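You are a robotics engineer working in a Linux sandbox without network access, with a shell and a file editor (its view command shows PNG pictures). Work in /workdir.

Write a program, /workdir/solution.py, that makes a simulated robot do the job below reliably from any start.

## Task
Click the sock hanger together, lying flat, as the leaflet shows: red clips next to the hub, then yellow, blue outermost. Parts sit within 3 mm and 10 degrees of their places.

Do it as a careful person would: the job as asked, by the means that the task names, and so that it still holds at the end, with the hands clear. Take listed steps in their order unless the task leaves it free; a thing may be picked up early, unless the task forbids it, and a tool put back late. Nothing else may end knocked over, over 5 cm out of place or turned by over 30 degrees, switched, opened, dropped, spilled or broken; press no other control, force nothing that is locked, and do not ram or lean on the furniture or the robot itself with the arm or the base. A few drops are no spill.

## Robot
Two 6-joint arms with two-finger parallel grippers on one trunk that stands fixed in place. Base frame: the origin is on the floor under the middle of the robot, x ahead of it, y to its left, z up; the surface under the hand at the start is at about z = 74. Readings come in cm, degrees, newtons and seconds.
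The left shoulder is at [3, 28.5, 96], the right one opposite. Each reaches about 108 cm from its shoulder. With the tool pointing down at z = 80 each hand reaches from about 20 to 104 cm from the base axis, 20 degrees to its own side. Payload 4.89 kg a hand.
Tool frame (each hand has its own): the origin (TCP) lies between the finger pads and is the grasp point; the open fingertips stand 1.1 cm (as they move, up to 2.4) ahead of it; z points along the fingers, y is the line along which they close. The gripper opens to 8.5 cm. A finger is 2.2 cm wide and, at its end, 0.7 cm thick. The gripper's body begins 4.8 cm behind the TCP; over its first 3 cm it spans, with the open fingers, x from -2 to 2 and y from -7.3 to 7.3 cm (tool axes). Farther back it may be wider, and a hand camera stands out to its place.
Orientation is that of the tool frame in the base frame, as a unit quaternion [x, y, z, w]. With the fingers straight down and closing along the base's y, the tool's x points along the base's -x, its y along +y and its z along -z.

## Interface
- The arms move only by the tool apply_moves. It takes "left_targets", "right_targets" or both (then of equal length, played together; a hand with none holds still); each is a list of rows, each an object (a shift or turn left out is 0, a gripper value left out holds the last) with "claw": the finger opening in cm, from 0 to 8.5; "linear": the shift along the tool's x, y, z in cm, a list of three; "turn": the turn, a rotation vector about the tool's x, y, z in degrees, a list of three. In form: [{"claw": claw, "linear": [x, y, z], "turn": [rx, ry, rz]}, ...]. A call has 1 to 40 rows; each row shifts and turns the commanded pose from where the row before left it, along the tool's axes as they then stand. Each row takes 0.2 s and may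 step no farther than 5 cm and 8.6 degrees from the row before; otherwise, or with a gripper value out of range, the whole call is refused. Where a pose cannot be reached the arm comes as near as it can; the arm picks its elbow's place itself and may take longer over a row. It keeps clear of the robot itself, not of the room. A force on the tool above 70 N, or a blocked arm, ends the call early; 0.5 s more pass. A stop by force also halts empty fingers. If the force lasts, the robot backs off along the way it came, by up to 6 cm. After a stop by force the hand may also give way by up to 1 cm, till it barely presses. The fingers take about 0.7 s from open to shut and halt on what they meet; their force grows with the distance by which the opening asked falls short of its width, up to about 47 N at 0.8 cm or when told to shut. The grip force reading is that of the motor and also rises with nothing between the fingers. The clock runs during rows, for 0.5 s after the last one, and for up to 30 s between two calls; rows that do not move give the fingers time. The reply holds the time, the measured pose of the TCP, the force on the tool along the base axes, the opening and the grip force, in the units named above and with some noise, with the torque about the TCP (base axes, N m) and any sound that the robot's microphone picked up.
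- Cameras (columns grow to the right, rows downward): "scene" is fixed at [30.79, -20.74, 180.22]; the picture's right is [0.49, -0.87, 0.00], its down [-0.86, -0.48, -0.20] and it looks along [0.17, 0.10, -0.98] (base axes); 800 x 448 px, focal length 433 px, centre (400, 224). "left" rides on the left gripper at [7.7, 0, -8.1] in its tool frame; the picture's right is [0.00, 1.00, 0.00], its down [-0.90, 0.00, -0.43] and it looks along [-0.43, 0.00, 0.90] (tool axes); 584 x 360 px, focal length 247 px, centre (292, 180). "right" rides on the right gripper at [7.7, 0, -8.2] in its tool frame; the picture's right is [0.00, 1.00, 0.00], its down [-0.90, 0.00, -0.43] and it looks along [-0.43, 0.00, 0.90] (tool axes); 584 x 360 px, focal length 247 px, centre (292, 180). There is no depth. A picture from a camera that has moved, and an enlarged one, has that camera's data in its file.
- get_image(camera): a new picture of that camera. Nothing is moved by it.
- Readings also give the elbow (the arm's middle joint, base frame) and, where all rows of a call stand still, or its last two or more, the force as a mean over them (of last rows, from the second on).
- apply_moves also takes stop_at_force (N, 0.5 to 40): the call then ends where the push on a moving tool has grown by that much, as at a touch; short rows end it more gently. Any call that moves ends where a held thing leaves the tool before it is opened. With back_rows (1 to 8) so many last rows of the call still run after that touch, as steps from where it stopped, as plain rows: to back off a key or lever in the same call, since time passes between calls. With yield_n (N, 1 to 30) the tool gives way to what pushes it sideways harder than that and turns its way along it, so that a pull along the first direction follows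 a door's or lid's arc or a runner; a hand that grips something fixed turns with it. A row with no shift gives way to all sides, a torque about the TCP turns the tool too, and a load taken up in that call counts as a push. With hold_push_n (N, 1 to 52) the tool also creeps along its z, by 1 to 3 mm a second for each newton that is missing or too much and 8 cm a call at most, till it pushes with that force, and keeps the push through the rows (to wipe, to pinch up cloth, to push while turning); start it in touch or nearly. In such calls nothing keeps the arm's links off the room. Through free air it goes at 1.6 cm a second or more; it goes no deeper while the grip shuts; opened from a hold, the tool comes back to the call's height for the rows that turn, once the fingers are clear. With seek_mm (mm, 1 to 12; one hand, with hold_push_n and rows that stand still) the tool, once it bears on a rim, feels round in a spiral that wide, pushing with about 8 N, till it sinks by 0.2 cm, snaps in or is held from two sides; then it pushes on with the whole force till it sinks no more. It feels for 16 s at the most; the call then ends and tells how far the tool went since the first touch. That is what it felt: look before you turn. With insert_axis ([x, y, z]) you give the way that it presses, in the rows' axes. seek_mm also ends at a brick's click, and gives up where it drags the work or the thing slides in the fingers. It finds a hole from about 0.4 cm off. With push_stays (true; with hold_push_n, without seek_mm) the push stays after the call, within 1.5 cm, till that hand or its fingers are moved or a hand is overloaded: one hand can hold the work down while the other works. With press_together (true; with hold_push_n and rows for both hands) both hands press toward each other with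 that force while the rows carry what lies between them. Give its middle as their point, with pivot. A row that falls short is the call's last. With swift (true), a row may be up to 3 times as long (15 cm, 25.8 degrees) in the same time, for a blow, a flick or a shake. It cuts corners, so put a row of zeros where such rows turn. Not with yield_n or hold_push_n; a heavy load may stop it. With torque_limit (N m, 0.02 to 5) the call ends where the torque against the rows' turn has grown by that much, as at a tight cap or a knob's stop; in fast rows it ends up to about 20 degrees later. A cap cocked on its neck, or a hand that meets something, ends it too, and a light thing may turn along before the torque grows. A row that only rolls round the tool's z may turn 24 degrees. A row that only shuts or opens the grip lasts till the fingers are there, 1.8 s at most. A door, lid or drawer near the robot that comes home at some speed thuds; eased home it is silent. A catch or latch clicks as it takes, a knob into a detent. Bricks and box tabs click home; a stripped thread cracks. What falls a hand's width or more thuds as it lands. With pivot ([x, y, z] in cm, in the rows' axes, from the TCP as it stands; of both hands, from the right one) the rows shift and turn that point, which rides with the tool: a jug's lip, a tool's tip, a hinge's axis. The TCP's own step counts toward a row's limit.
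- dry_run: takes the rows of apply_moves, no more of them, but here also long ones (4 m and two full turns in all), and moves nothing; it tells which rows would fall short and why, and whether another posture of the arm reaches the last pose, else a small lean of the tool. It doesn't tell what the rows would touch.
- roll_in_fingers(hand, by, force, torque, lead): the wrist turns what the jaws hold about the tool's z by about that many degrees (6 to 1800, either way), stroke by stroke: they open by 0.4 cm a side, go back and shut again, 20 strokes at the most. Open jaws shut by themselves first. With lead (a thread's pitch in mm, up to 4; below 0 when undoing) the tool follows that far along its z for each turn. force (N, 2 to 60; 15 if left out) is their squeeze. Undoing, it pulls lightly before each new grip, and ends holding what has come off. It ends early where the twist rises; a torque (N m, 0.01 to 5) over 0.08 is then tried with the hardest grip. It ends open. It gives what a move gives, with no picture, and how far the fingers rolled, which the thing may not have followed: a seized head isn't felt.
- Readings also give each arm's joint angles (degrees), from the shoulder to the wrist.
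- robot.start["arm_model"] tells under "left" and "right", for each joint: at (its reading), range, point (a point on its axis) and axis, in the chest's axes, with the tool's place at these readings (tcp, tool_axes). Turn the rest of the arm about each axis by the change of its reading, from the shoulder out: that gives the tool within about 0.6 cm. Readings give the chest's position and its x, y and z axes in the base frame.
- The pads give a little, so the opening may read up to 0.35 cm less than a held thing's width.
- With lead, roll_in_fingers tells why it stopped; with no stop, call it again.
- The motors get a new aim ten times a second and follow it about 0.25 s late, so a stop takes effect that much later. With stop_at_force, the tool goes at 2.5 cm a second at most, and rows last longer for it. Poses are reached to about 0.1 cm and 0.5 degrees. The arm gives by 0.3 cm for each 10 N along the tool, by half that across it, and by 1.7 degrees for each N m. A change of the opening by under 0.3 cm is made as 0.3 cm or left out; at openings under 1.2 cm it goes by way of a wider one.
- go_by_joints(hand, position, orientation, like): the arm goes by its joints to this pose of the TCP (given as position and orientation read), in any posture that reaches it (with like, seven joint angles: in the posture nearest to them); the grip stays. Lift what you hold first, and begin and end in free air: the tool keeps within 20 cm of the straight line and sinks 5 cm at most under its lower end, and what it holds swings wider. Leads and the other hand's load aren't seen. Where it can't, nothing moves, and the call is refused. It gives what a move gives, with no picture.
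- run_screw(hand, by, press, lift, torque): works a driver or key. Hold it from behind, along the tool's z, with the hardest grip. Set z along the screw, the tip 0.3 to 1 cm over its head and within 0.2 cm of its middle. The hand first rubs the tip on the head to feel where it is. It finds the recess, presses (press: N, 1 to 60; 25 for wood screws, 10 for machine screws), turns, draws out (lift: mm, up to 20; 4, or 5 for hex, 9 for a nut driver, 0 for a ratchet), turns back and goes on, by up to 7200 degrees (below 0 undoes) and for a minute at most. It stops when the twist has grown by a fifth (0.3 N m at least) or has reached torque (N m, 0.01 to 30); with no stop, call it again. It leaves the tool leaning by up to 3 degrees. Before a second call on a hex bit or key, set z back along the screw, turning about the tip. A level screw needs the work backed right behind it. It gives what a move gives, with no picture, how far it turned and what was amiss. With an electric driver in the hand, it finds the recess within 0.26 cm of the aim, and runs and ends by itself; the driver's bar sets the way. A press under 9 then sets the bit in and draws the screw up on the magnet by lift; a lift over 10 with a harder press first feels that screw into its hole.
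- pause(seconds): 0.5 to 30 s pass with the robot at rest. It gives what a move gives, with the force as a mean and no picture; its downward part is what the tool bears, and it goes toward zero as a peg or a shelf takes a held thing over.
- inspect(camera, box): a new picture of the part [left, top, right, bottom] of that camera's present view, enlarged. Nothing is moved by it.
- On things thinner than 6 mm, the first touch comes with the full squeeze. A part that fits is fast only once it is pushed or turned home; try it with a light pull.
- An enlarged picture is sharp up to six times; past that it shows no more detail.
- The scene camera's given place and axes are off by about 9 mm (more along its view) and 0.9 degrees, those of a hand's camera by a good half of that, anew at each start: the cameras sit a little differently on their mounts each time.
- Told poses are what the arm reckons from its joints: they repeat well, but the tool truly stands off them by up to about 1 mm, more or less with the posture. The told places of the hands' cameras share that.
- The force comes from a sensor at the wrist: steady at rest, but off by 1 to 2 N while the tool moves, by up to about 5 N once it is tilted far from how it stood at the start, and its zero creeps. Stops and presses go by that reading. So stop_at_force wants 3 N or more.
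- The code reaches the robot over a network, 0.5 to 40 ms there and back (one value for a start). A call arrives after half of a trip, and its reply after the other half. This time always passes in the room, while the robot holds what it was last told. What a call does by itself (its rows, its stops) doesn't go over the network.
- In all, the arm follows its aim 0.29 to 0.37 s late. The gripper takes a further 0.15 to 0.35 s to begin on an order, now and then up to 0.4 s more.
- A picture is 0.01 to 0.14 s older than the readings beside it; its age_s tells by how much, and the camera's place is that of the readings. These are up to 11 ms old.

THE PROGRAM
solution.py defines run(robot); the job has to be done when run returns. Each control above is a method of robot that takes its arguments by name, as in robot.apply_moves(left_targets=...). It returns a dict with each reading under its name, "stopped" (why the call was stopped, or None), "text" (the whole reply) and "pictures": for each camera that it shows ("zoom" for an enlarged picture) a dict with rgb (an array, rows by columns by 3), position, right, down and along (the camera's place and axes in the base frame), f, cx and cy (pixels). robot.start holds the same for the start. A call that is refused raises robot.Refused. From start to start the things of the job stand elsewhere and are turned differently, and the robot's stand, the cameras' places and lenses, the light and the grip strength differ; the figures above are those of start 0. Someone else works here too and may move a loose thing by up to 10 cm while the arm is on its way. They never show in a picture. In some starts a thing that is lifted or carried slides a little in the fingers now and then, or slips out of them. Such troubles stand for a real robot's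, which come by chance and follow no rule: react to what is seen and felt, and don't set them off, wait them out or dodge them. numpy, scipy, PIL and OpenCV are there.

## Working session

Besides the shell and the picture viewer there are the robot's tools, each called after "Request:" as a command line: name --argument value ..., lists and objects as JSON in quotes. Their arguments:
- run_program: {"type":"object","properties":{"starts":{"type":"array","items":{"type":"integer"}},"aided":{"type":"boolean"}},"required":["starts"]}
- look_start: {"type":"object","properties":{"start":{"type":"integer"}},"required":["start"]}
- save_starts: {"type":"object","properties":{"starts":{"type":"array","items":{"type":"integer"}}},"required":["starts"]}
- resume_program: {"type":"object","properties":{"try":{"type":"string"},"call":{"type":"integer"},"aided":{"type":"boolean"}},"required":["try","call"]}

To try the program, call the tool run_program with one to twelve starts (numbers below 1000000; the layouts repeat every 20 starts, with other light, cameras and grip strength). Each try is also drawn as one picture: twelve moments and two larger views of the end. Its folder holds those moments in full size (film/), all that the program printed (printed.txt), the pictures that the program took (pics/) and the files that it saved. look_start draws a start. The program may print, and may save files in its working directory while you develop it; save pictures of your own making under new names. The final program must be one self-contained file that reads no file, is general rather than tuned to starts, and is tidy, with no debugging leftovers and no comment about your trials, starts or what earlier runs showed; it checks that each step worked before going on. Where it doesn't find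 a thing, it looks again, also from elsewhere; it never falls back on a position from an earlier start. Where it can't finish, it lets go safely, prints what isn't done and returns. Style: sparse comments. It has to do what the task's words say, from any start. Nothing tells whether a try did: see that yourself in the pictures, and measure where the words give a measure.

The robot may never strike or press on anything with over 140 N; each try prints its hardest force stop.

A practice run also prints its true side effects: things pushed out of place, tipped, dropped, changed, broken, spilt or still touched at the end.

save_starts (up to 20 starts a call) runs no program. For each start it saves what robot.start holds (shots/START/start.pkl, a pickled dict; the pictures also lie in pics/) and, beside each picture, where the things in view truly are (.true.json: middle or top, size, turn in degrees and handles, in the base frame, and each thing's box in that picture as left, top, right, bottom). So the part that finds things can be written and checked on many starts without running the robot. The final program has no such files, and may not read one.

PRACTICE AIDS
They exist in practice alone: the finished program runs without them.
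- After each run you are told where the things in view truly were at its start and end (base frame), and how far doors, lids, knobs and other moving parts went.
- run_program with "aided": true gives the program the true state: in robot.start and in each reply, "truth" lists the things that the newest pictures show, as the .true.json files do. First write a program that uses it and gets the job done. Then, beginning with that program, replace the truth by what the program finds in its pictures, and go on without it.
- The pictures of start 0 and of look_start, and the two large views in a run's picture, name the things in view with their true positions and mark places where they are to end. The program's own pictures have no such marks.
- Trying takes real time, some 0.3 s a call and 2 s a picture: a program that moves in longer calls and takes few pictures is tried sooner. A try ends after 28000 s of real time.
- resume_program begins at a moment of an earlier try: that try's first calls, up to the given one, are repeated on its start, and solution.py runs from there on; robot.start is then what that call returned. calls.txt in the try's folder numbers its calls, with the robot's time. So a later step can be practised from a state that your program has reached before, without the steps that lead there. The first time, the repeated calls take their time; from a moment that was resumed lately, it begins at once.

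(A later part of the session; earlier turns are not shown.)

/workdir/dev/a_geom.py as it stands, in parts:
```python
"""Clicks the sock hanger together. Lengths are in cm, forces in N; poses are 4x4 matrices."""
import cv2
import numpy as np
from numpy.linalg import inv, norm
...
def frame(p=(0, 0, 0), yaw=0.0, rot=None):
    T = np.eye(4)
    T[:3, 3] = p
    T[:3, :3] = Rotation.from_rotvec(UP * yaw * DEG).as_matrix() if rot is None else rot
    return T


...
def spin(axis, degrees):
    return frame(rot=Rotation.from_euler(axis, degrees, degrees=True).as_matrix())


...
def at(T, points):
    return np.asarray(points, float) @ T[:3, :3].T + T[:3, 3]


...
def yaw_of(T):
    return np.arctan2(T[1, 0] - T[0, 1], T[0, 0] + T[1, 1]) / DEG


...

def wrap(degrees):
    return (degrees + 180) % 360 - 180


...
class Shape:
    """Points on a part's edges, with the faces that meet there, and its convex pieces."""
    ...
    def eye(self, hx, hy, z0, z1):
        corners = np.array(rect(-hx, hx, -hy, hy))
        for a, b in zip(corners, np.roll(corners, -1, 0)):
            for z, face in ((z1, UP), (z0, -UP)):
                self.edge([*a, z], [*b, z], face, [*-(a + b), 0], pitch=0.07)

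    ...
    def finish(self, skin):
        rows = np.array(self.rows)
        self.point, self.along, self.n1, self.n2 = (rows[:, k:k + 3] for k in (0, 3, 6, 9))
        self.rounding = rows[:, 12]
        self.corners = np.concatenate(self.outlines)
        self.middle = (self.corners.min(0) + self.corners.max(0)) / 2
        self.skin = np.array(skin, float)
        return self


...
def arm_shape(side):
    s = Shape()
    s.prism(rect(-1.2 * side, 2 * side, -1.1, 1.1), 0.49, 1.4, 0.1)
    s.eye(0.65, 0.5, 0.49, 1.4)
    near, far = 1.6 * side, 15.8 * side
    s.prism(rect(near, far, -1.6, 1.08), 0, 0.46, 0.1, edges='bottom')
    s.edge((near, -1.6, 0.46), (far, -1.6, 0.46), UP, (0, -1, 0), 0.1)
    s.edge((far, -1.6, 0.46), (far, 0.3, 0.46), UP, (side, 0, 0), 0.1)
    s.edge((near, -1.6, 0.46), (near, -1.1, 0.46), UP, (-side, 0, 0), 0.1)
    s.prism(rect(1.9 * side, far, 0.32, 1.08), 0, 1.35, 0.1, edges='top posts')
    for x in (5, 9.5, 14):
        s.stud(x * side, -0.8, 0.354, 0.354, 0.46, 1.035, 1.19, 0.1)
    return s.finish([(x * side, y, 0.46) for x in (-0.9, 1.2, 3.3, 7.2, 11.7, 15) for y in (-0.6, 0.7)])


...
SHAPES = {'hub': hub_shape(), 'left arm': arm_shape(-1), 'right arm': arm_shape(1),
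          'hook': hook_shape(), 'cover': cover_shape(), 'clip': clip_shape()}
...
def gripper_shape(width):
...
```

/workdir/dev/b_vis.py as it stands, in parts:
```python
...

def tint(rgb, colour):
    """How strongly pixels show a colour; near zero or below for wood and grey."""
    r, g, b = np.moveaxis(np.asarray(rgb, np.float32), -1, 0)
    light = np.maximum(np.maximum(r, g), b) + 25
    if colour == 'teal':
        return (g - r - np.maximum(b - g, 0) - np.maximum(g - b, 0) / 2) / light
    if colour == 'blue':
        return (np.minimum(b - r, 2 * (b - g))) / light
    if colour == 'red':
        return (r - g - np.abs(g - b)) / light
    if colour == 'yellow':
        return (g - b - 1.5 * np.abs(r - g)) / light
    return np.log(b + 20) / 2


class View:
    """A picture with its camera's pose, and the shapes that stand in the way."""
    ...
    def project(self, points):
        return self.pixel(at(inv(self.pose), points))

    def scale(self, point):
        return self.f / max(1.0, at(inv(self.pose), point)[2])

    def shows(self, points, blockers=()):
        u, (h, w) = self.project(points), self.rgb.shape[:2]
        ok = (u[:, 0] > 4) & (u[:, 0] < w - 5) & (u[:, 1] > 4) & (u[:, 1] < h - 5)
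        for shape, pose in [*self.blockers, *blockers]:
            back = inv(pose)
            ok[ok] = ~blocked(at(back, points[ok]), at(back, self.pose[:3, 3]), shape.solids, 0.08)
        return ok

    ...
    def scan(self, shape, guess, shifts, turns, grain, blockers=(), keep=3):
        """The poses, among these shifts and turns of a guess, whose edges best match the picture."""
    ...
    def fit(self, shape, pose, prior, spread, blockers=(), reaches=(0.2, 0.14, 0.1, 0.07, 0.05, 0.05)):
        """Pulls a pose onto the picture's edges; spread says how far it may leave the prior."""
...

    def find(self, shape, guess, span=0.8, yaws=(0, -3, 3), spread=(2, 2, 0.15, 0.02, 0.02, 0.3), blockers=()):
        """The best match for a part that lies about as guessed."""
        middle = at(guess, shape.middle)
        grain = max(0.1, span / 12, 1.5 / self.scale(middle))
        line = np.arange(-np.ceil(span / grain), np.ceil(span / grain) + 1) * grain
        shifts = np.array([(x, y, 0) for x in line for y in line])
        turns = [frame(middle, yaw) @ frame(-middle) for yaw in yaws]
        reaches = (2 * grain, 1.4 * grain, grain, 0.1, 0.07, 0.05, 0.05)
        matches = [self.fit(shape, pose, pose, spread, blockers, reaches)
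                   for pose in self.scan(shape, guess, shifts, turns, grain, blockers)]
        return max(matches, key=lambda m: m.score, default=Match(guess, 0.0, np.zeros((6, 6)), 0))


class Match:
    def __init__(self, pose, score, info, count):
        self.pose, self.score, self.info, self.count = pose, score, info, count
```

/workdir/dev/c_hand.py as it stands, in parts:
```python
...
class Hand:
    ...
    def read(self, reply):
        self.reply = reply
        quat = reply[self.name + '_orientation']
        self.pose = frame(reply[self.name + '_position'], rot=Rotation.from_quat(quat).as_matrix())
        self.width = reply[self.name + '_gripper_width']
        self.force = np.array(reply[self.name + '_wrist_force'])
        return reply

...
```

View /tmp/s.png

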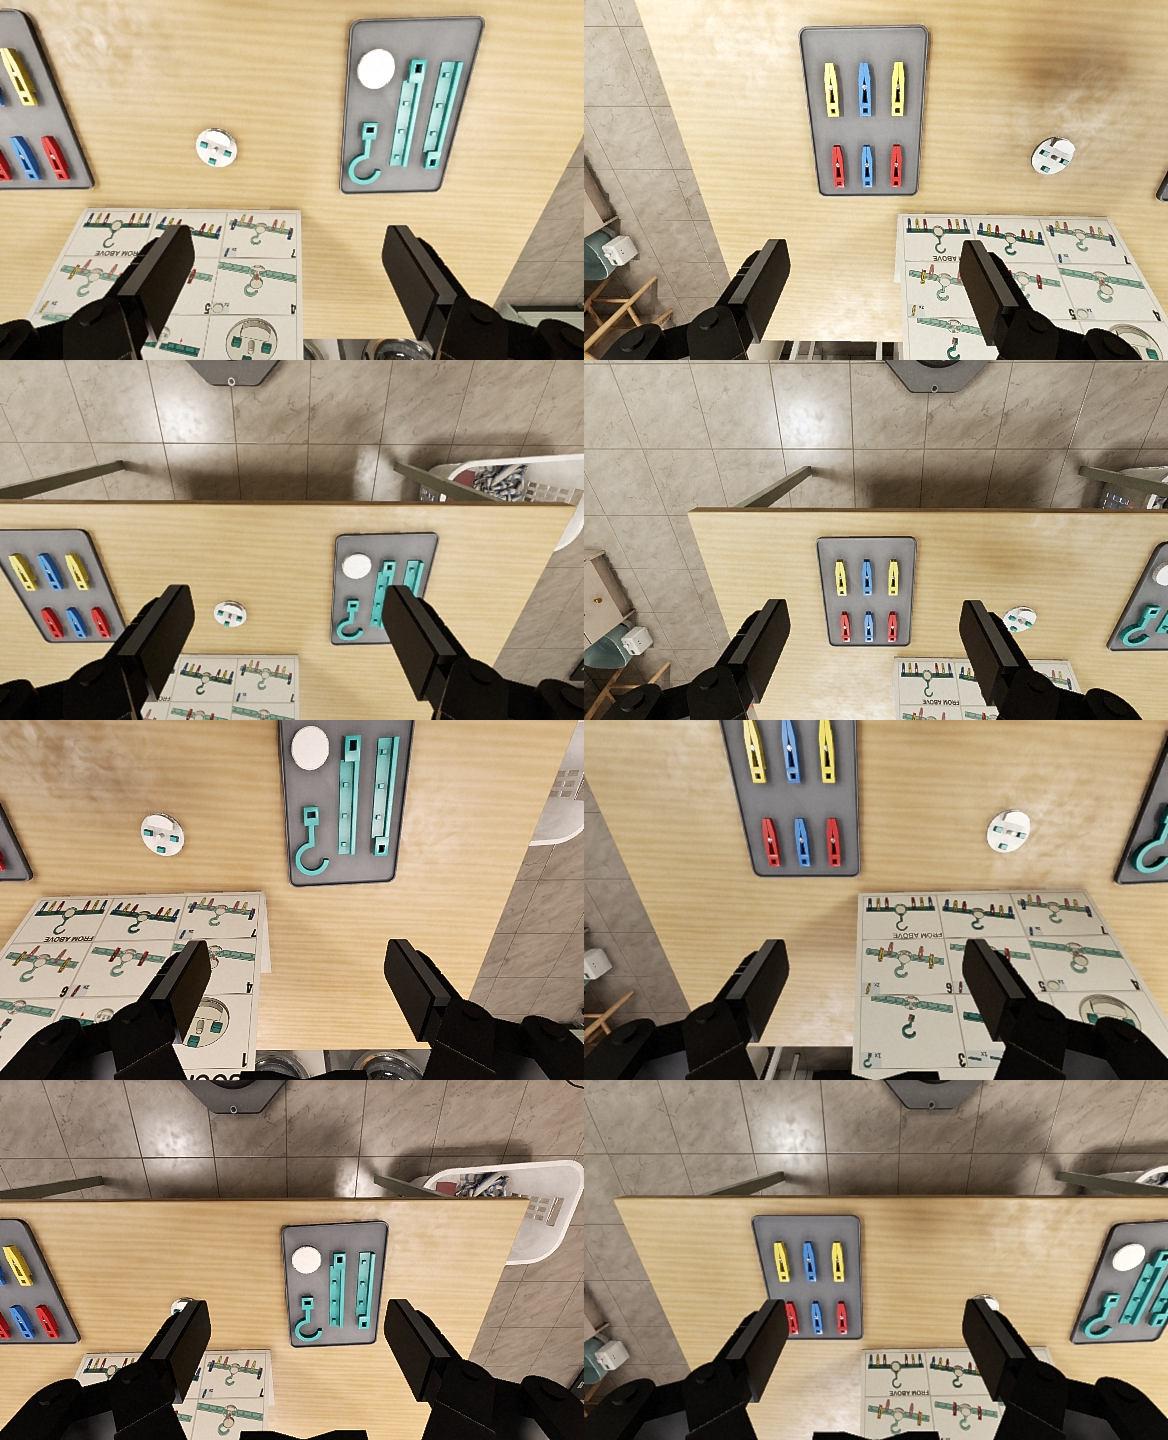

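```bash
cd /workdir && python3 - <<'E'
import json,glob,pickle,numpy as np
for s in range(20):
    T={}
    for f in glob.glob(f'shots/{s}/pics/*.true.json'):
        d=json.load(open(f))
        items=d if isinstance(d,list) else d.get('things',d.get('truth'))
        for t in items: T[t['name']]=t
    st=pickle.load(open(f'shots/{s}/start.pkl','rb'))
    def g(n): 
        t=T.get(n); return '(%5.1f %5.1f %4.0f)'%(*t['centre'][:2],t['yaw']) if t else '(       -        )'
    extra=[n for n in T if not any(k in n for k in('hanger','clip','tray','cover'))]
    print('%2d'%s,'hub',g('hanger hub'),'armtray',g('grey arm tray'),'cliptray',g('grey clip tray'),'leaf',g('sock hanger leaflet'),'L',np.round(st['left_position']),'R',np.round(st['right_position']),extra)
E
```

```text
 0 hub ( 60.3  -6.0 -111) armtray ( 57.9  25.5  -83) cliptray ( 57.0 -37.9  -85) leaf ( 89.4  -2.8  -85) L [ 62.  16. 106.] R [ 57. -45. 102.] []
 1 hub ( 63.8   1.7  -76) armtray ( 62.3  29.9  -96) cliptray ( 61.2 -32.4  -95) leaf ( 89.3  -4.7  -90) L [ 54.  16. 102.] R [ 65. -41. 102.] []
 2 hub ( 49.7  11.0  -77) armtray ( 45.2  39.7  -88) cliptray ( 44.7 -24.1  -93) leaf ( 75.6   6.3  -81) L [ 63.  30. 105.] R [ 52. -21. 108.] []
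 3 hub ( 56.1   5.8  -95) armtray ( 51.5  40.0  -90) cliptray ( 51.4 -22.3  -91) leaf ( 82.7   3.5  -91) L [ 56.  22. 106.] R [ 54. -16. 108.] []
 4 hub ( 63.5   6.3  -87) armtray ( 65.2  40.2  -92) cliptray ( 61.8 -22.7  -92) leaf ( 93.6   2.3  -74) L [ 67.  30. 101.] R [ 60. -29. 107.] []
 5 hub ( 65.9   0.1 -104) armtray ( 60.9  30.1  -87) cliptray ( 59.8 -34.2  -90) leaf ( 86.2  -4.0  -89) L [ 55.  12. 101.] R [ 55. -39. 102.] []
 6 hub ( 64.8  -0.3 -109) armtray ( 60.2  30.2  -88) cliptray ( 58.9 -32.4  -89) leaf ( 87.8  -5.5  -83) L [ 65.  23. 105.] R [ 62. -30. 100.] []
 7 hub ( 46.9   2.3 -110) armtray ( 44.8  35.2  -93) cliptray ( 48.8 -27.7  -82) leaf ( 71.3   7.4  -89) L [ 70.  28. 101.] R [ 64. -26. 101.] []
 8 hub ( 60.7  -8.9  -95) armtray ( 56.3  25.3  -85) cliptray ( 56.0 -39.0  -92) leaf ( 86.0  -0.9  -84) L [ 65.  14. 102.] R [ 61. -43. 100.] []
 9 hub ( 64.1  -2.0  -94) armtray ( 62.6  30.3  -78) cliptray ( 60.6 -33.9  -88) leaf ( 92.1   1.3  -85) L [71. 22. 98.] R [ 62. -43. 105.] []
10 hub ( 60.4  11.4  -89) armtray ( 58.9  44.9  -99) cliptray ( 56.1 -17.2  -94) leaf ( 87.4  14.5  -92) L [ 70.  36. 103.] R [ 52. -20. 101.] []
11 hub ( 58.0  -7.5 -103) armtray ( 57.6  25.2  -89) cliptray ( 58.2 -38.0  -81) leaf ( 86.8   0.4  -82) L [ 60.   9. 102.] R [ 62. -41. 106.] []
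12 hub ( 61.6   0.7  -77) armtray ( 54.8  29.7  -91) cliptray ( 56.9 -32.9  -85) leaf (       -        ) L [ 53.  20. 107.] R [ 65. -31. 108.] []
13 hub ( 71.5   2.2  -72) armtray ( 67.5  34.9  -91) cliptray ( 64.5 -27.0  -86) leaf (       -        ) L [ 61.  24. 106.] R [ 57. -33. 102.] []
14 hub ( 61.7   6.0  -82) armtray ( 55.0  34.8  -96) cliptray ( 59.0 -28.2  -85) leaf (       -        ) L [ 51.  24. 108.] R [ 68. -40. 101.] []
15 hub ( 47.1  -0.5  -83) armtray ( 45.8  30.3  -88) cliptray ( 48.4 -32.0  -86) leaf ( 77.7  -9.2  -84) L [ 54.  14. 100.] R [ 66. -41. 107.] []
16 hub ( 72.6   9.2 -113) armtray ( 67.1  40.3  -88) cliptray ( 66.6 -24.0  -89) leaf ( 94.5   3.0  -91) L [ 66.  29. 103.] R [ 69. -33. 105.] []
17 hub ( 61.3  13.2 -129) armtray ( 58.7  45.0  -96) cliptray ( 54.4 -16.9  -89) leaf ( 83.0   7.8  -81) L [ 52.  35. 104.] R [ 66. -19. 100.] []
18 hub ( 51.9   0.0  -86) armtray ( 48.8  29.8  -85) cliptray ( 45.5 -34.2  -91) leaf ( 77.7  -8.6  -80) L [55.  9. 98.] R [ 53. -38. 101.] []
19 hub ( 67.2   5.4  -76) armtray ( 60.0  39.7  -93) cliptray ( 60.7 -23.1  -89) leaf ( 90.8   8.5  -77) L [ 60.  21. 107.] R [ 53. -19. 107.] []
```

```bash
cd /workdir && cat > dev/t_plan.py <<'E'
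import sys,pickle,time
exec(open('dev/a_geom.py').read()); exec(open('dev/b_vis.py').read())
CELL=0.25
GRID=np.dstack(np.meshgrid(np.arange(22,105,CELL),np.arange(-65,65,CELL),indexing='ij'))
def plan(v,z):
    P=np.dstack([GRID,np.full(GRID.shape[:2],z)])
    return cv2.remap(v.rgb,v.project(P).astype(np.float32),None,cv2.INTER_LINEAR),v.shows(P.reshape(-1,3)).reshape(GRID.shape[:2])
rows=[]
for s in map(int,sys.argv[1:]):
    out,truth=pickle.load(open(f'runs/008_start{s}/survey.pkl','rb'))
    row=[];acc=np.zeros(GRID.shape[:2]+(3,),np.uint8); E=np.full(GRID.shape[:2],np.inf)
    for name,pic,tool in out[::-1]:
        v=View(pic,np.eye(4),[(gripper_shape(8.5),tool)])
        rgb,ok=plan(v,74)
        acc[ok]=rgb[ok]
        c=np.log(cv2.GaussianBlur(rgb.astype(np.float32),(0,0),1.0)+20)
        e=np.sqrt((cv2.Sobel(c,cv2.CV_32F,1,0)**2+cv2.Sobel(c,cv2.CV_32F,0,1)**2).sum(2))/8
        ok=cv2.erode(ok.astype(np.uint8),np.ones((7,7)))>0
        E[ok]=np.where(np.isinf(E[ok]),e[ok],np.maximum(E[ok],e[ok]))
    im=np.clip(np.where(np.isinf(E),0,E)*255/0.1,0,255).astype(np.uint8); im=np.dstack([im]*3); im[np.isinf(E)]=(0,0,120)
    im[(E>0.05)&~np.isinf(E)]=(255,80,80)
    rows.append(np.hstack([acc[::-1,::-1],im[::-1,::-1]]))
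cv2.imwrite('/tmp/s.png',np.vstack(rows)[...,::-1])
E
python3 dev/t_plan.py 16 7 17 2
```

```text
(no output)
```

View /tmp/s.png

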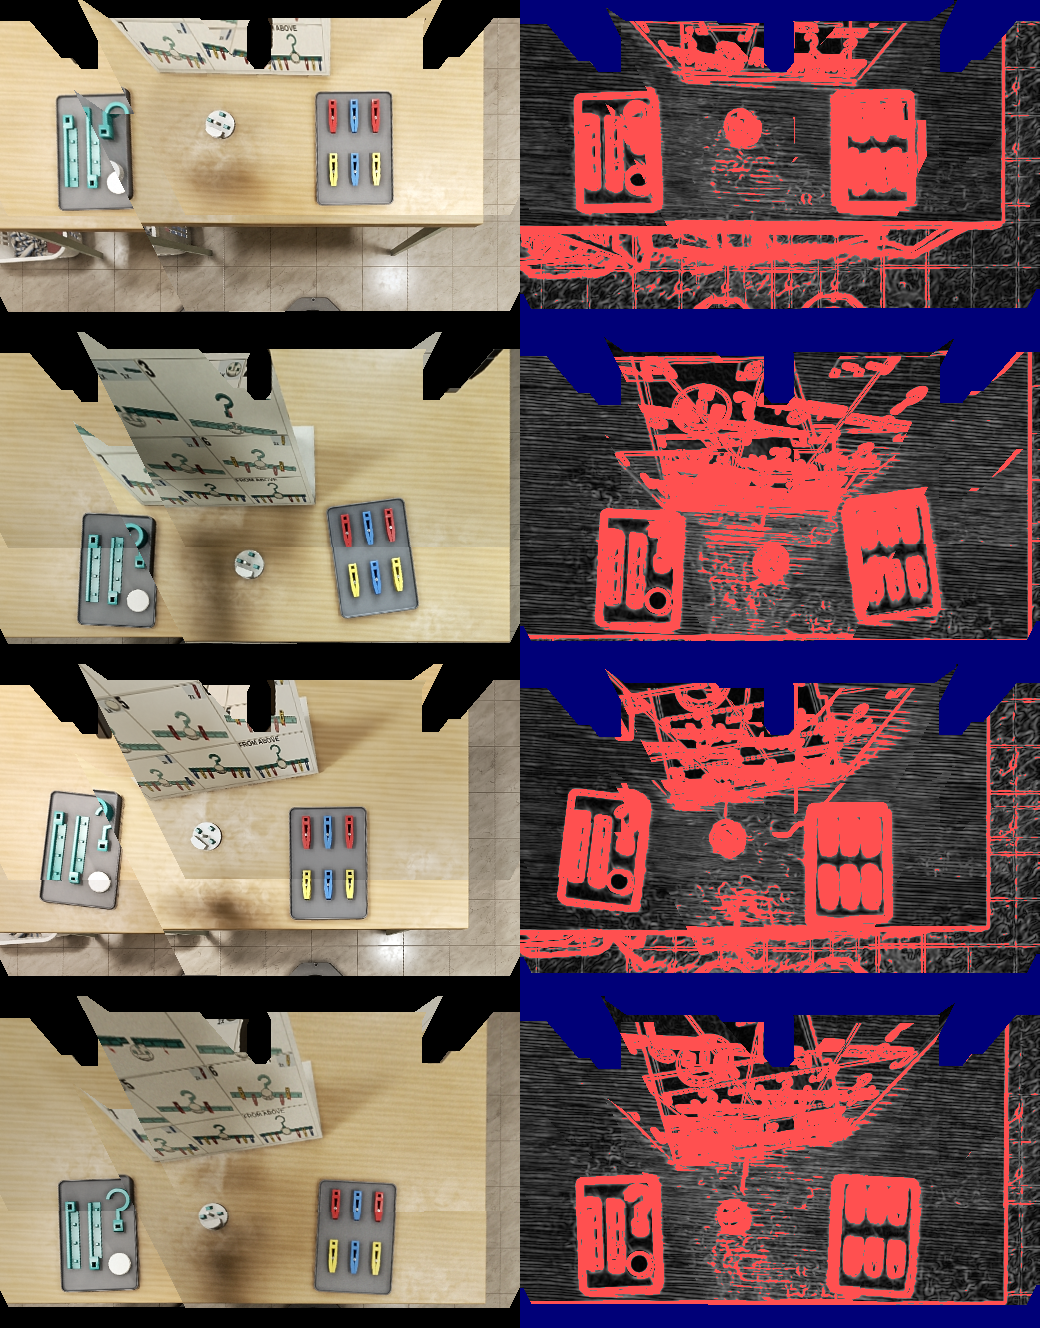

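```bash
cd /workdir && cat > dev/t_plan.py <<'E'
import sys,pickle,time
exec(open('dev/a_geom.py').read()); exec(open('dev/b_vis.py').read())
CELL=0.5
GRID=np.dstack(np.meshgrid(np.arange(22,105,CELL),np.arange(-65,65,CELL),indexing='ij'))
def plan(v,z):
    P=np.dstack([GRID,np.full(GRID.shape[:2],z)])
    return cv2.remap(cv2.GaussianBlur(v.rgb,(0,0),1),v.project(P).astype(np.float32),None,cv2.INTER_LINEAR),v.shows(P.reshape(-1,3)).reshape(GRID.shape[:2])
rows=[]
for s in (0,1,2,4,5,7,8,9,11,16,17,18):
    out,truth=pickle.load(open(f'runs/008_start{s}/survey.pkl','rb'))
    S=[]
    for name,pic,tool in out[::-1]:
        v=View(pic,np.eye(4),[(gripper_shape(8.5),tool)])
        rgb,ok=plan(v,74); c=rgb.astype(np.float32)
        ok&=c.max(2)>50
        sat=(c[...,0]+c[...,1]-2*c[...,2])/(c[...,0]+c[...,1]+30)
        near=ok&(np.abs(GRID[...,0]-58)<15)
        ref=np.percentile(sat[near],70)
        print(s,name,'%.2f'%ref,end=' ')
        S.append(np.where(ok,sat/ref,-1))
    print()
    S=np.max(S,0)
    im=cv2.applyColorMap(np.clip(S*200,0,255).astype(np.uint8),cv2.COLORMAP_JET)
    rows.append(cv2.resize(im[::-1,::-1],None,fx=1.5,fy=1.5))
cv2.imwrite('/tmp/s.png',np.vstack([np.hstack(rows[k:k+3]) for k in range(0,12,3)]))
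E
python3 dev/t_plan.py
```

```text
0 left 0.20 0 left 0.18 0 right 0.19 0 right 0.17 
1 left 0.30 1 left 0.27 1 right 0.25 1 right 0.24 
2 left 0.29 2 left 0.27 2 right 0.29 2 right 0.29 
4 left 0.28 4 left 0.25 4 right 0.29 4 right 0.27 
5 left 0.32 5 left 0.29 5 right 0.29 5 right 0.27 
7 left 0.28 7 left 0.24 7 right 0.26 7 right 0.27 
8 left 0.27 8 left 0.26 8 right 0.23 8 right 0.22 
9 left 0.36 9 left 0.33 9 right 0.34 9 right 0.34 
11 left 0.31 11 left 0.29 11 right 0.34 11 right 0.32 
16 left 0.27 16 left 0.25 16 right 0.25 16 right 0.24 
17 left 0.29 17 left 0.26 17 right 0.24 17 right 0.21 
18 left 0.30 18 left 0.29 18 right 0.27 18 right 0.26 
```

View /tmp/s.png

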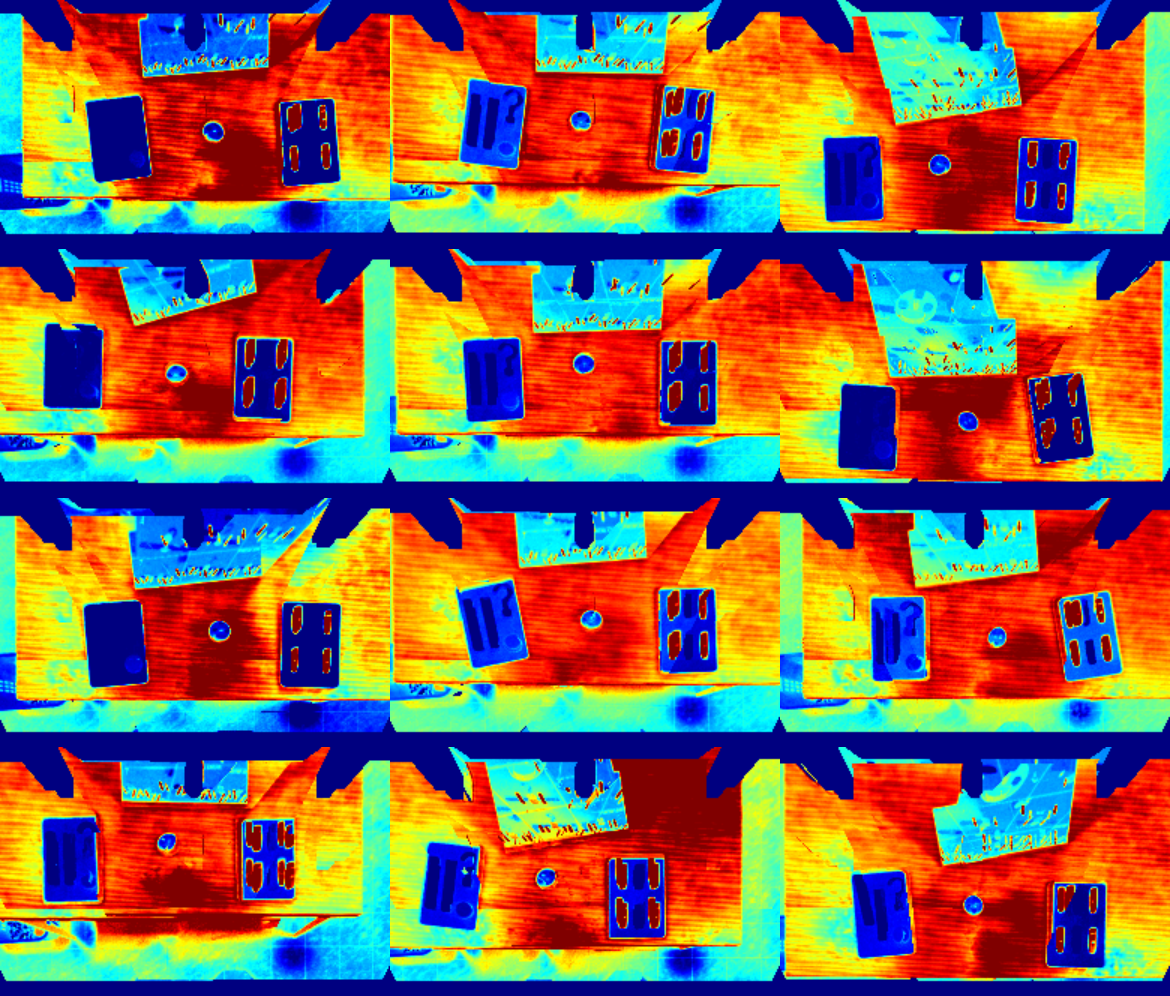

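```bash
cd /workdir && cat > dev/t_col.py <<'E'
import sys,pickle,time
exec(open('dev/a_geom.py').read()); exec(open('dev/b_vis.py').read())
K={'hanger hub':'hub','left hanger arm':'left arm','right hanger arm':'right arm','hanger hook':'hook','hub cover':'cover'}
rows=[]
for s in (0,1,2,4,5,7,8,9,11,16,17,18):
    out,truth=pickle.load(open(f'runs/008_start{s}/survey.pkl','rb'))
    ims=[]
    for k,cols in ((2,('teal','white')),(0,('red','yellow','blue'))):
        x=[t for t in truth if t['name']=='grey clip tray'][0]['centre'][0]
        name,pic,tool=out[k+(x<55)]
        for c in cols:
            t=tint(pic['rgb'],c)
            t=(t-2.3)/0.6 if c=='white' else (t+0.1)/0.8
            ims.append(cv2.resize(cv2.applyColorMap(np.clip(t*255,0,255).astype(np.uint8),cv2.COLORMAP_JET),None,fx=0.5,fy=0.5,interpolation=cv2.INTER_AREA))
    rows.append(np.hstack(ims))
cv2.imwrite('/tmp/s.png',np.vstack([rows[i] for i in (0,1,2,4,5,7,8,10)]))
E
python3 dev/t_col.py
```

```text
(no output)
```

View /tmp/s.png

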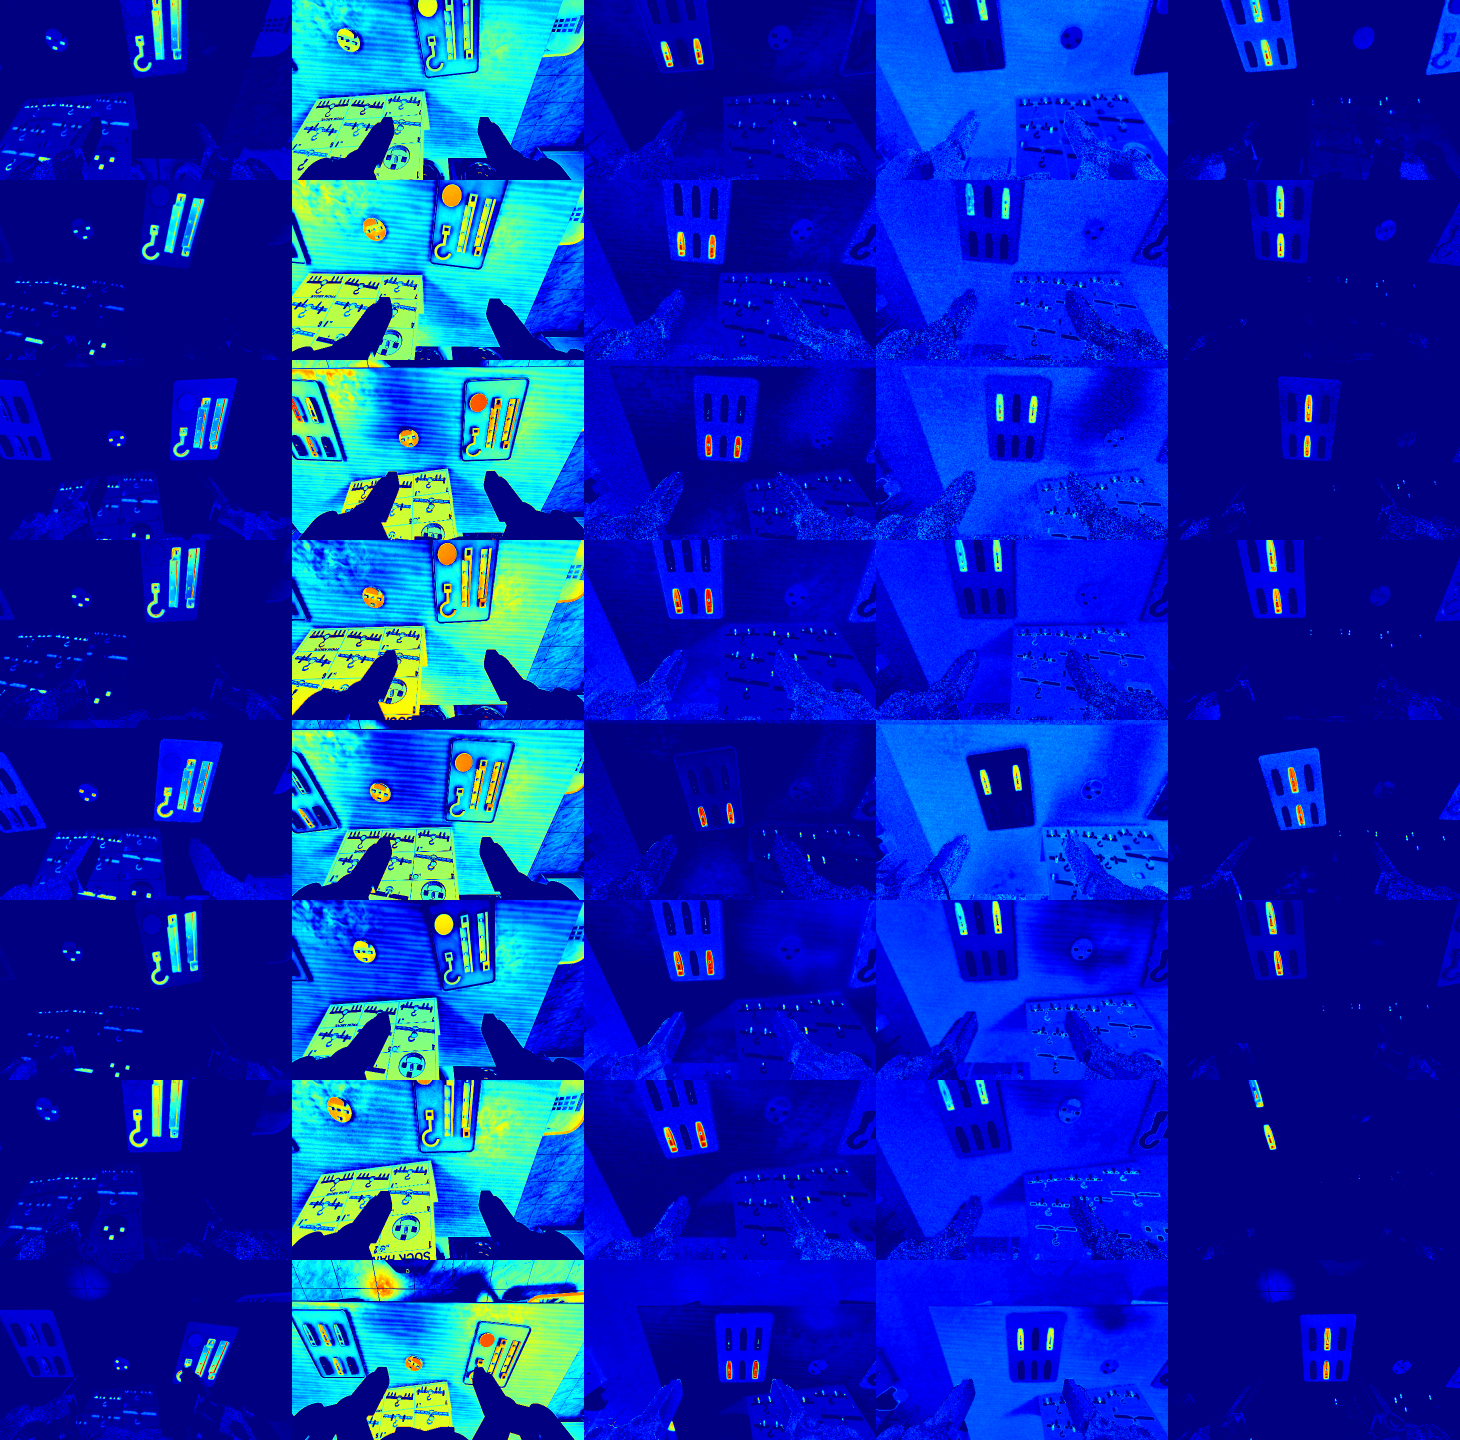

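```bash
cd /workdir && python3 - <<'E'
import re
g=open('dev/a_geom.py').read()
g=g.replace("import cv2\n","import copy\n\nimport cv2\n")
g=g.replace('''def wrap(degrees):''','''def levelled(T, z):
    return frame((*T[:2, 3], z), yaw_of(T))


def about(point, turn):
    return frame(point) @ turn @ frame(-np.asarray(point))


def wrap(degrees):''')
g=g.replace('''        self.skin = np.array(skin, float)
        return self
''','''        self.radius = norm((self.corners - self.middle)[:, :2], axis=1).max()
        self.skin = np.array(skin, float).reshape(-1, 3)
        return self


def joined(pieces):
    s = Shape()
    for shape, T in pieces:
        turn = T[:3, :3].T
        s.rows += list(np.c_[at(T, shape.point), shape.along @ turn, shape.n1 @ turn, shape.n2 @ turn, shape.rounding])
        s.solids += [np.c_[p[:, :3] @ turn, p[:, 3] + p[:, :3] @ turn @ T[:3, 3]] for p in shape.solids]
        s.outlines += [at(T, outline) for outline in shape.outlines]
    return s.finish([])
''')
g=g.replace("""    return s.finish([(x * side, y, 0.46) for x in (-0.9, 1.2, 3.3, 7.2, 11.7, 15) for y in (-0.6, 0.7)])""",
"""    return s.finish([(x * side, 0.7, 1.35) for x in (-0.9, 1.2, 3.3, 7.2, 11.7, 15)])""")
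open('dev/a_geom.py','w').write(g)

v=open('dev/b_vis.py').read()
v=v.replace("    return np.log(b + 20) / 2\n","    return np.log(np.minimum(r, b) + 20) / 2\n")
v=v.replace('''def tint(rgb''','''CELL = 0.25
GRID = np.dstack(np.meshgrid(np.arange(20, 105, CELL), np.arange(-75, 75, CELL), indexing='ij'))


def square(side):
    return np.ones((side, side), np.uint8)


def stamp(pieces, size=GRID.shape[:2], origin=GRID[0, 0]):
    """The cells that these shapes cover, seen from above."""
    canvas = np.zeros(size, np.uint8)
    for shape, pose in pieces:
        for outline in shape.outlines:
            corners = np.round((at(pose, outline)[:, :2] - origin)[:, ::-1] / CELL * 8).astype(np.int32)
            cv2.fillConvexPoly(canvas, cv2.convexHull(corners), 1, shift=3)
    return canvas


def read_map(cells, points):
    k = np.clip(np.round((points[..., :2] - GRID[0, 0]) / CELL).astype(int), 0, np.array(cells.shape) - 1)
    return cells[k[..., 0], k[..., 1]]


def tint(rgb''')
a=v.index("    def find(self, shape"); b=v.index("class Match")
v=v[:a]+'''    def best(self, shape, guesses, grain, spread, blockers):
        reaches = (2 * grain, 1.4 * grain, grain, 0.1, 0.07, 0.05, 0.05)
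        matches = [self.fit(shape, pose, pose, spread, blockers, reaches) for pose in guesses]
        return max(matches, key=lambda m: m.score, default=Match(np.eye(4), 0.0, np.zeros((6, 6)), 0))

    def find(self, shape, guess, span=0.8, yaws=(0, -3, 3), spread=FLAT, blockers=()):
        """The best match for a part that lies about as guessed."""
        middle = at(guess, shape.middle)
        grain = max(0.1, span / 12, 1.5 / self.scale(middle))
        line = np.arange(-np.ceil(span / grain), np.ceil(span / grain) + 1) * grain
        shifts = np.array([(x, y, 0) for x in line for y in line])
        turns = [about(middle, frame(yaw=yaw)) for yaw in yaws]
        return self.best(shape, self.scan(shape, guess, shifts, turns, grain, blockers), grain, spread, blockers)

    def find_held(self, shape, held):
        """The best match for a part between the pads, which it may have slid or pivoted along."""
        guess, spread = self.tool @ held, (0.5, 0.5, 0.4, 0.1, 0.1, 0.1)
        match = self.best(shape, [guess], 0.1, spread, ())
        if match.score < 0.9:
            line = np.arange(-12, 13) * 0.12
            shifts = np.array([(x, 0, z) for x in line for z in line[8:]]) @ self.tool[:3, :3].T
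            turns = [self.tool @ spin('y', pitch) @ inv(self.tool) for pitch in range(-30, 31, 3)]
            other = self.best(shape, self.scan(shape, guess, shifts, turns, 0.12, keep=5), 0.12, spread, ())
            match = max(match, other, key=lambda m: m.score)
        return match

    def plan(self, z):
        """The picture laid out on the grid at this height, and the cells that it shows."""
        points = np.dstack([GRID, np.full(GRID.shape[:2], z)])
        rgb = cv2.remap(self.rgb, self.project(points).astype(np.float32), None, cv2.INTER_LINEAR)
        seen = self.shows(points[::2, ::2].reshape(-1, 3)).reshape(len(GRID) // 2, -1).astype(np.uint8)
        return rgb, cv2.erode(cv2.resize(seen, GRID.shape[1::-1]), square(3)) > 0

    def spot(self, shape, colour, z, ignore, keep=3):
        """Rough poses where the picture has this colour in this outline, likeliest first."""
        rgb, seen = self.plan(z + 0.8)
        seen &= ~ignore
        if seen.sum() < 500:
            return []
        shade = tint(rgb, colour)
        shade[~seen] = np.median(shade[seen])
        half = int(shape.radius / CELL) + 6
        poses = [frame(yaw=yaw) @ frame(-shape.middle * (1, 1, 0))
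                 for yaw in np.linspace(0, 360, 1 if colour == 'white' else int(9 * shape.radius), endpoint=False)]
        top, which = np.full(seen.shape, -1.0), np.zeros(seen.shape, int)
        for k, pose in enumerate(poses):
            inside = stamp([(shape, pose)], (2 * half + 1,) * 2, -half * CELL)
            ring = cv2.dilate(inside, square(7)) - cv2.dilate(inside, square(3))
            merit = cv2.filter2D(shade, -1, inside / inside.sum() - ring / ring.sum())
            which[merit > top] = k
            top = np.maximum(top, merit)
        found = []
        while len(found) < keep and top.max() > 0.045:
            cell = np.unravel_index(top.argmax(), top.shape)
            found.append((top[cell], frame((*GRID[cell], z)) @ poses[which[cell]]))
            top[cv2.dilate(stamp([(shape, found[-1][1])]), square(9)) > 0] = -1
        return found

    def wood(self, z):
        """The cells where this picture shows nothing but the warm colour of the table top."""
        rgb, seen = self.plan(z)
        c = cv2.GaussianBlur(rgb.astype(np.float32), (0, 0), 1.2)
        warmth = (c[..., 0] + c[..., 1] - 2 * c[..., 2]) / (c[..., 0] + c[..., 1] + 30)
        light = np.log(c.mean(2) + 20)
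        border = np.hypot(cv2.Sobel(light, cv2.CV_32F, 1, 0), cv2.Sobel(light, cv2.CV_32F, 0, 1)) / 8 > 0.075
        usual = np.percentile(warmth[seen & (norm(GRID - (58, 0), axis=2) < 30)], 70)
        return seen & (warmth > 0.65 * usual) & (c.max(2) > 50) & (cv2.dilate(border.astype(np.uint8), square(3)) == 0)


'''+v[b:]
v=v.replace("GRID = np.dstack","FLAT = (2, 2, 0.1, 0.01, 0.01, 0.3)\nLOOSE = (2, 2, 0.6, 0.1, 0.1, 0.3)\nGRID = np.dstack",1)
open('dev/b_vis.py','w').write(v)
E
cat > dev/t_spot.py <<'E'
import sys,pickle,time
exec(open('dev/a_geom.py').read()); exec(open('dev/b_vis.py').read())
K={'hanger hub':('hub','white'),'left hanger arm':('left arm','teal'),'right hanger arm':('right arm','teal'),'hanger hook':('hook','teal'),'hub cover':('cover','white'),
 'red sock clip':('clip','red'),'yellow sock clip':('clip','yellow'),'blue sock clip':('clip','blue')}
ims=[]
for s in (0,1,2,4,5,7,8,9,11,16,17,18):
    out,truth=pickle.load(open(f'runs/008_start{s}/survey.pkl','rb'))
    V=[View(pic,np.eye(4),[(gripper_shape(8.5),tool)]) for name,pic,tool in out]
    t0=time.time()
    wood=np.any([v.wood(74) for v in V],0)
    ims.append(cv2.resize(wood[::-1,::-1].astype(np.uint8)*255,None,fx=.65,fy=.65,interpolation=cv2.INTER_AREA))
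    if s not in (0,5,7,8): continue
    for n,(kind,col) in K.items():
        line='%2d %-16s'%(s,n)
        for v in (V[:2] if kind=='clip' else V[2:]):
            for m,p in v.spot(SHAPES[kind],col,74.3,np.zeros(GRID.shape[:2],bool)):
                c=at(p,SHAPES[kind].middle)
                t=min(truth,key=lambda t:norm(c[:2]-t['centre'][:2])+(9 if 'tray' in t['name'] else 0))
                d=norm(c[:2]-t['centre'][:2])
                line+=' %.2f:%s'%(m,('ok%.1f/%d'%(d,wrap(yaw_of(p)-t['yaw'])) if t['name']==n and d<3 else t['name'][:7] if d<4 else '(%d,%d)'%tuple(c[:2])))
            line+=' |'
        print(line)
    print(time.time()-t0)
cv2.imwrite('/tmp/s.png',np.vstack([np.hstack(ims[k:k+3]) for k in range(0,12,3)]))
E
python3 dev/t_spot.py
```

```text
 0 hanger hub       0.13:ok1.0/111 0.11:(88,-13) 0.11:sock ha | 0.19:hub cov 0.14:(57,-31) 0.14:(68,35) |
 0 left hanger arm  0.28:right h 0.22:ok0.7/-179 0.15:hanger  | 0.36:right h 0.31:ok0.9/-179 0.18:hanger  |
 0 right hanger arm 0.28:ok1.8/-179 0.22:left ha 0.15:hanger  | 0.36:ok0.8/-179 0.31:left ha 0.18:hanger  |
 0 hanger hook      0.32:ok0.8/-1 0.18:right h 0.17:ok2.7/-58 | 0.37:ok0.8/-1 0.21:right h 0.21:ok2.6/-58 |
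 0 hub cover        0.16:(82,-2) 0.15:ok0.8/83 0.14:(88,-23) | 0.25:ok1.0/83 0.17:(58,-31) 0.15:(68,29) |
 0 red sock clip    0.46:ok0.2/-5 0.42:ok0.3/-5 0.15:(59,-32) | 0.47:ok0.3/-5 0.24:right h 0.20:(62,28) |
 0 yellow sock clip 0.24:blue so 0.24:red soc 0.18:red soc | 0.37:right h 0.36:ok0.2/-5 0.32:ok0.3/-5 |
 0 blue sock clip   0.36:ok1.5/-95 0.28:ok0.1/-5 0.23:(55,-30) | 0.32:ok0.2/-5 0.30:ok0.2/-5 0.25:yellow  |
5.966235637664795
 5 hanger hub       0.20:ok0.9/104 0.18:hub cov 0.17:sock ha | 0.22:hub cov 0.18:(46,41) 0.18:(61,-28) |
 5 left hanger arm  0.26:right h 0.25:ok0.5/1 0.16:hanger  | 0.38:right h 0.34:ok0.7/1 0.21:(62,-26) |
 5 right hanger arm 0.27:ok0.1/1 0.23:left ha 0.16:hanger  | 0.39:ok0.6/1 0.33:left ha 0.21:(63,-26) |
 5 hanger hook      0.34:ok0.4/2 0.18:ok2.9/-61 0.18:left ha | 0.40:ok0.7/2 0.24:hanger  0.22:right h |
 5 hub cover        0.26:ok0.5/87 0.17:(79,-2) 0.17:(84,-24) | 0.29:ok0.8/87 0.26:(40,31) 0.22:(61,-27) |
 5 red sock clip    0.49:ok0.0/0 0.49:ok0.1/0 0.17:blue so | 0.52:ok0.3/0 0.45:ok0.2/0 0.28:hanger  |
 5 yellow sock clip 0.32:red soc 0.28:red soc 0.24:ok1.3/-180 | 0.37:hanger  0.36:(64,32) 0.32:red soc |
 5 blue sock clip   0.44:ok0.0/0 0.37:ok1.3/-180 0.25:yellow  | 0.44:ok0.0/0 0.41:ok0.3/0 0.28:yellow  |
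5.4336018562316895
 7 hanger hub       0.21:(81,-9) 0.17:(56,-13) 0.16:(89,-10) | 0.23:ok0.6/110 0.20:hub cov 0.18:sock ha |
 7 left hanger arm  0.21:(85,-6) 0.16:(53,33) 0.14:(83,-16) | 0.23:(49,-20) 0.20:right h 0.18:ok0.7/-179 |
 7 right hanger arm 0.21:(85,-6) 0.17:(53,33) 0.15:(83,-16) | 0.23:(49,-20) 0.20:ok0.6/-1 0.18:left ha |
 7 hanger hook      0.19:hanger  0.16:(84,-7) 0.16:(84,-5) | 0.33:ok0.8/1 0.18:hanger  0.17:red soc |
 7 hub cover        0.21:sock ha 0.20:(81,-11) 0.19:(55,-14) | 0.28:ok0.7/93 0.19:(49,-21) 0.18:sock ha |
 7 red sock clip    0.56:ok0.4/1 0.51:ok0.6/1 0.17:(52,-24) | 0.55:ok0.8/1 0.53:ok0.6/1 0.18:(62,-32) |
 7 yellow sock clip 0.24:red soc 0.24:(85,26) 0.24:red soc | 0.43:ok0.6/1 0.41:ok0.7/1 0.28:red soc |
 7 blue sock clip   0.44:ok0.8/1 0.29:(60,-20) 0.28:red soc | 0.42:ok0.7/1 0.40:ok0.7/1 0.28:yellow  |
5.344382047653198
 8 hanger hub       0.19:ok0.7/95 0.12:sock ha 0.12:(84,-10) | 0.23:hub cov 0.18:(65,23) 0.18:ok1.2/95 |
 8 left hanger arm  0.30:(60,27) 0.25:ok1.3/-177 0.18:hanger  | 0.37:right h 0.32:ok1.0/0 0.21:hanger  |
 8 right hanger arm 0.30:ok1.5/0 0.25:(60,32) 0.18:hanger  | 0.38:ok0.9/0 0.31:left ha 0.21:hanger  |
 8 hanger hook      0.37:ok0.6/-3 0.21:right h 0.20:left ha | 0.39:ok0.6/3 0.21:right h 0.19:right h |
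 8 hub cover        0.16:hanger  0.15:(77,0) 0.14:sock ha | 0.34:ok0.8/85 0.17:(57,-30) 0.15:red soc |
 8 red sock clip    0.53:ok0.8/2 0.50:ok0.7/2 0.16:(68,-33) | 0.45:ok1.0/2 0.33:red soc 0.24:left ha |
 8 yellow sock clip 0.32:blue so 0.28:red soc 0.23:red soc | 0.37:left ha 0.36:ok0.8/2 0.36:ok0.5/2 |
 8 blue sock clip   0.38:ok2.1/-88 0.36:ok0.6/2 0.24:red soc | 0.38:ok0.7/2 0.35:ok1.0/-178 0.27:yellow  |
5.137042760848999
```

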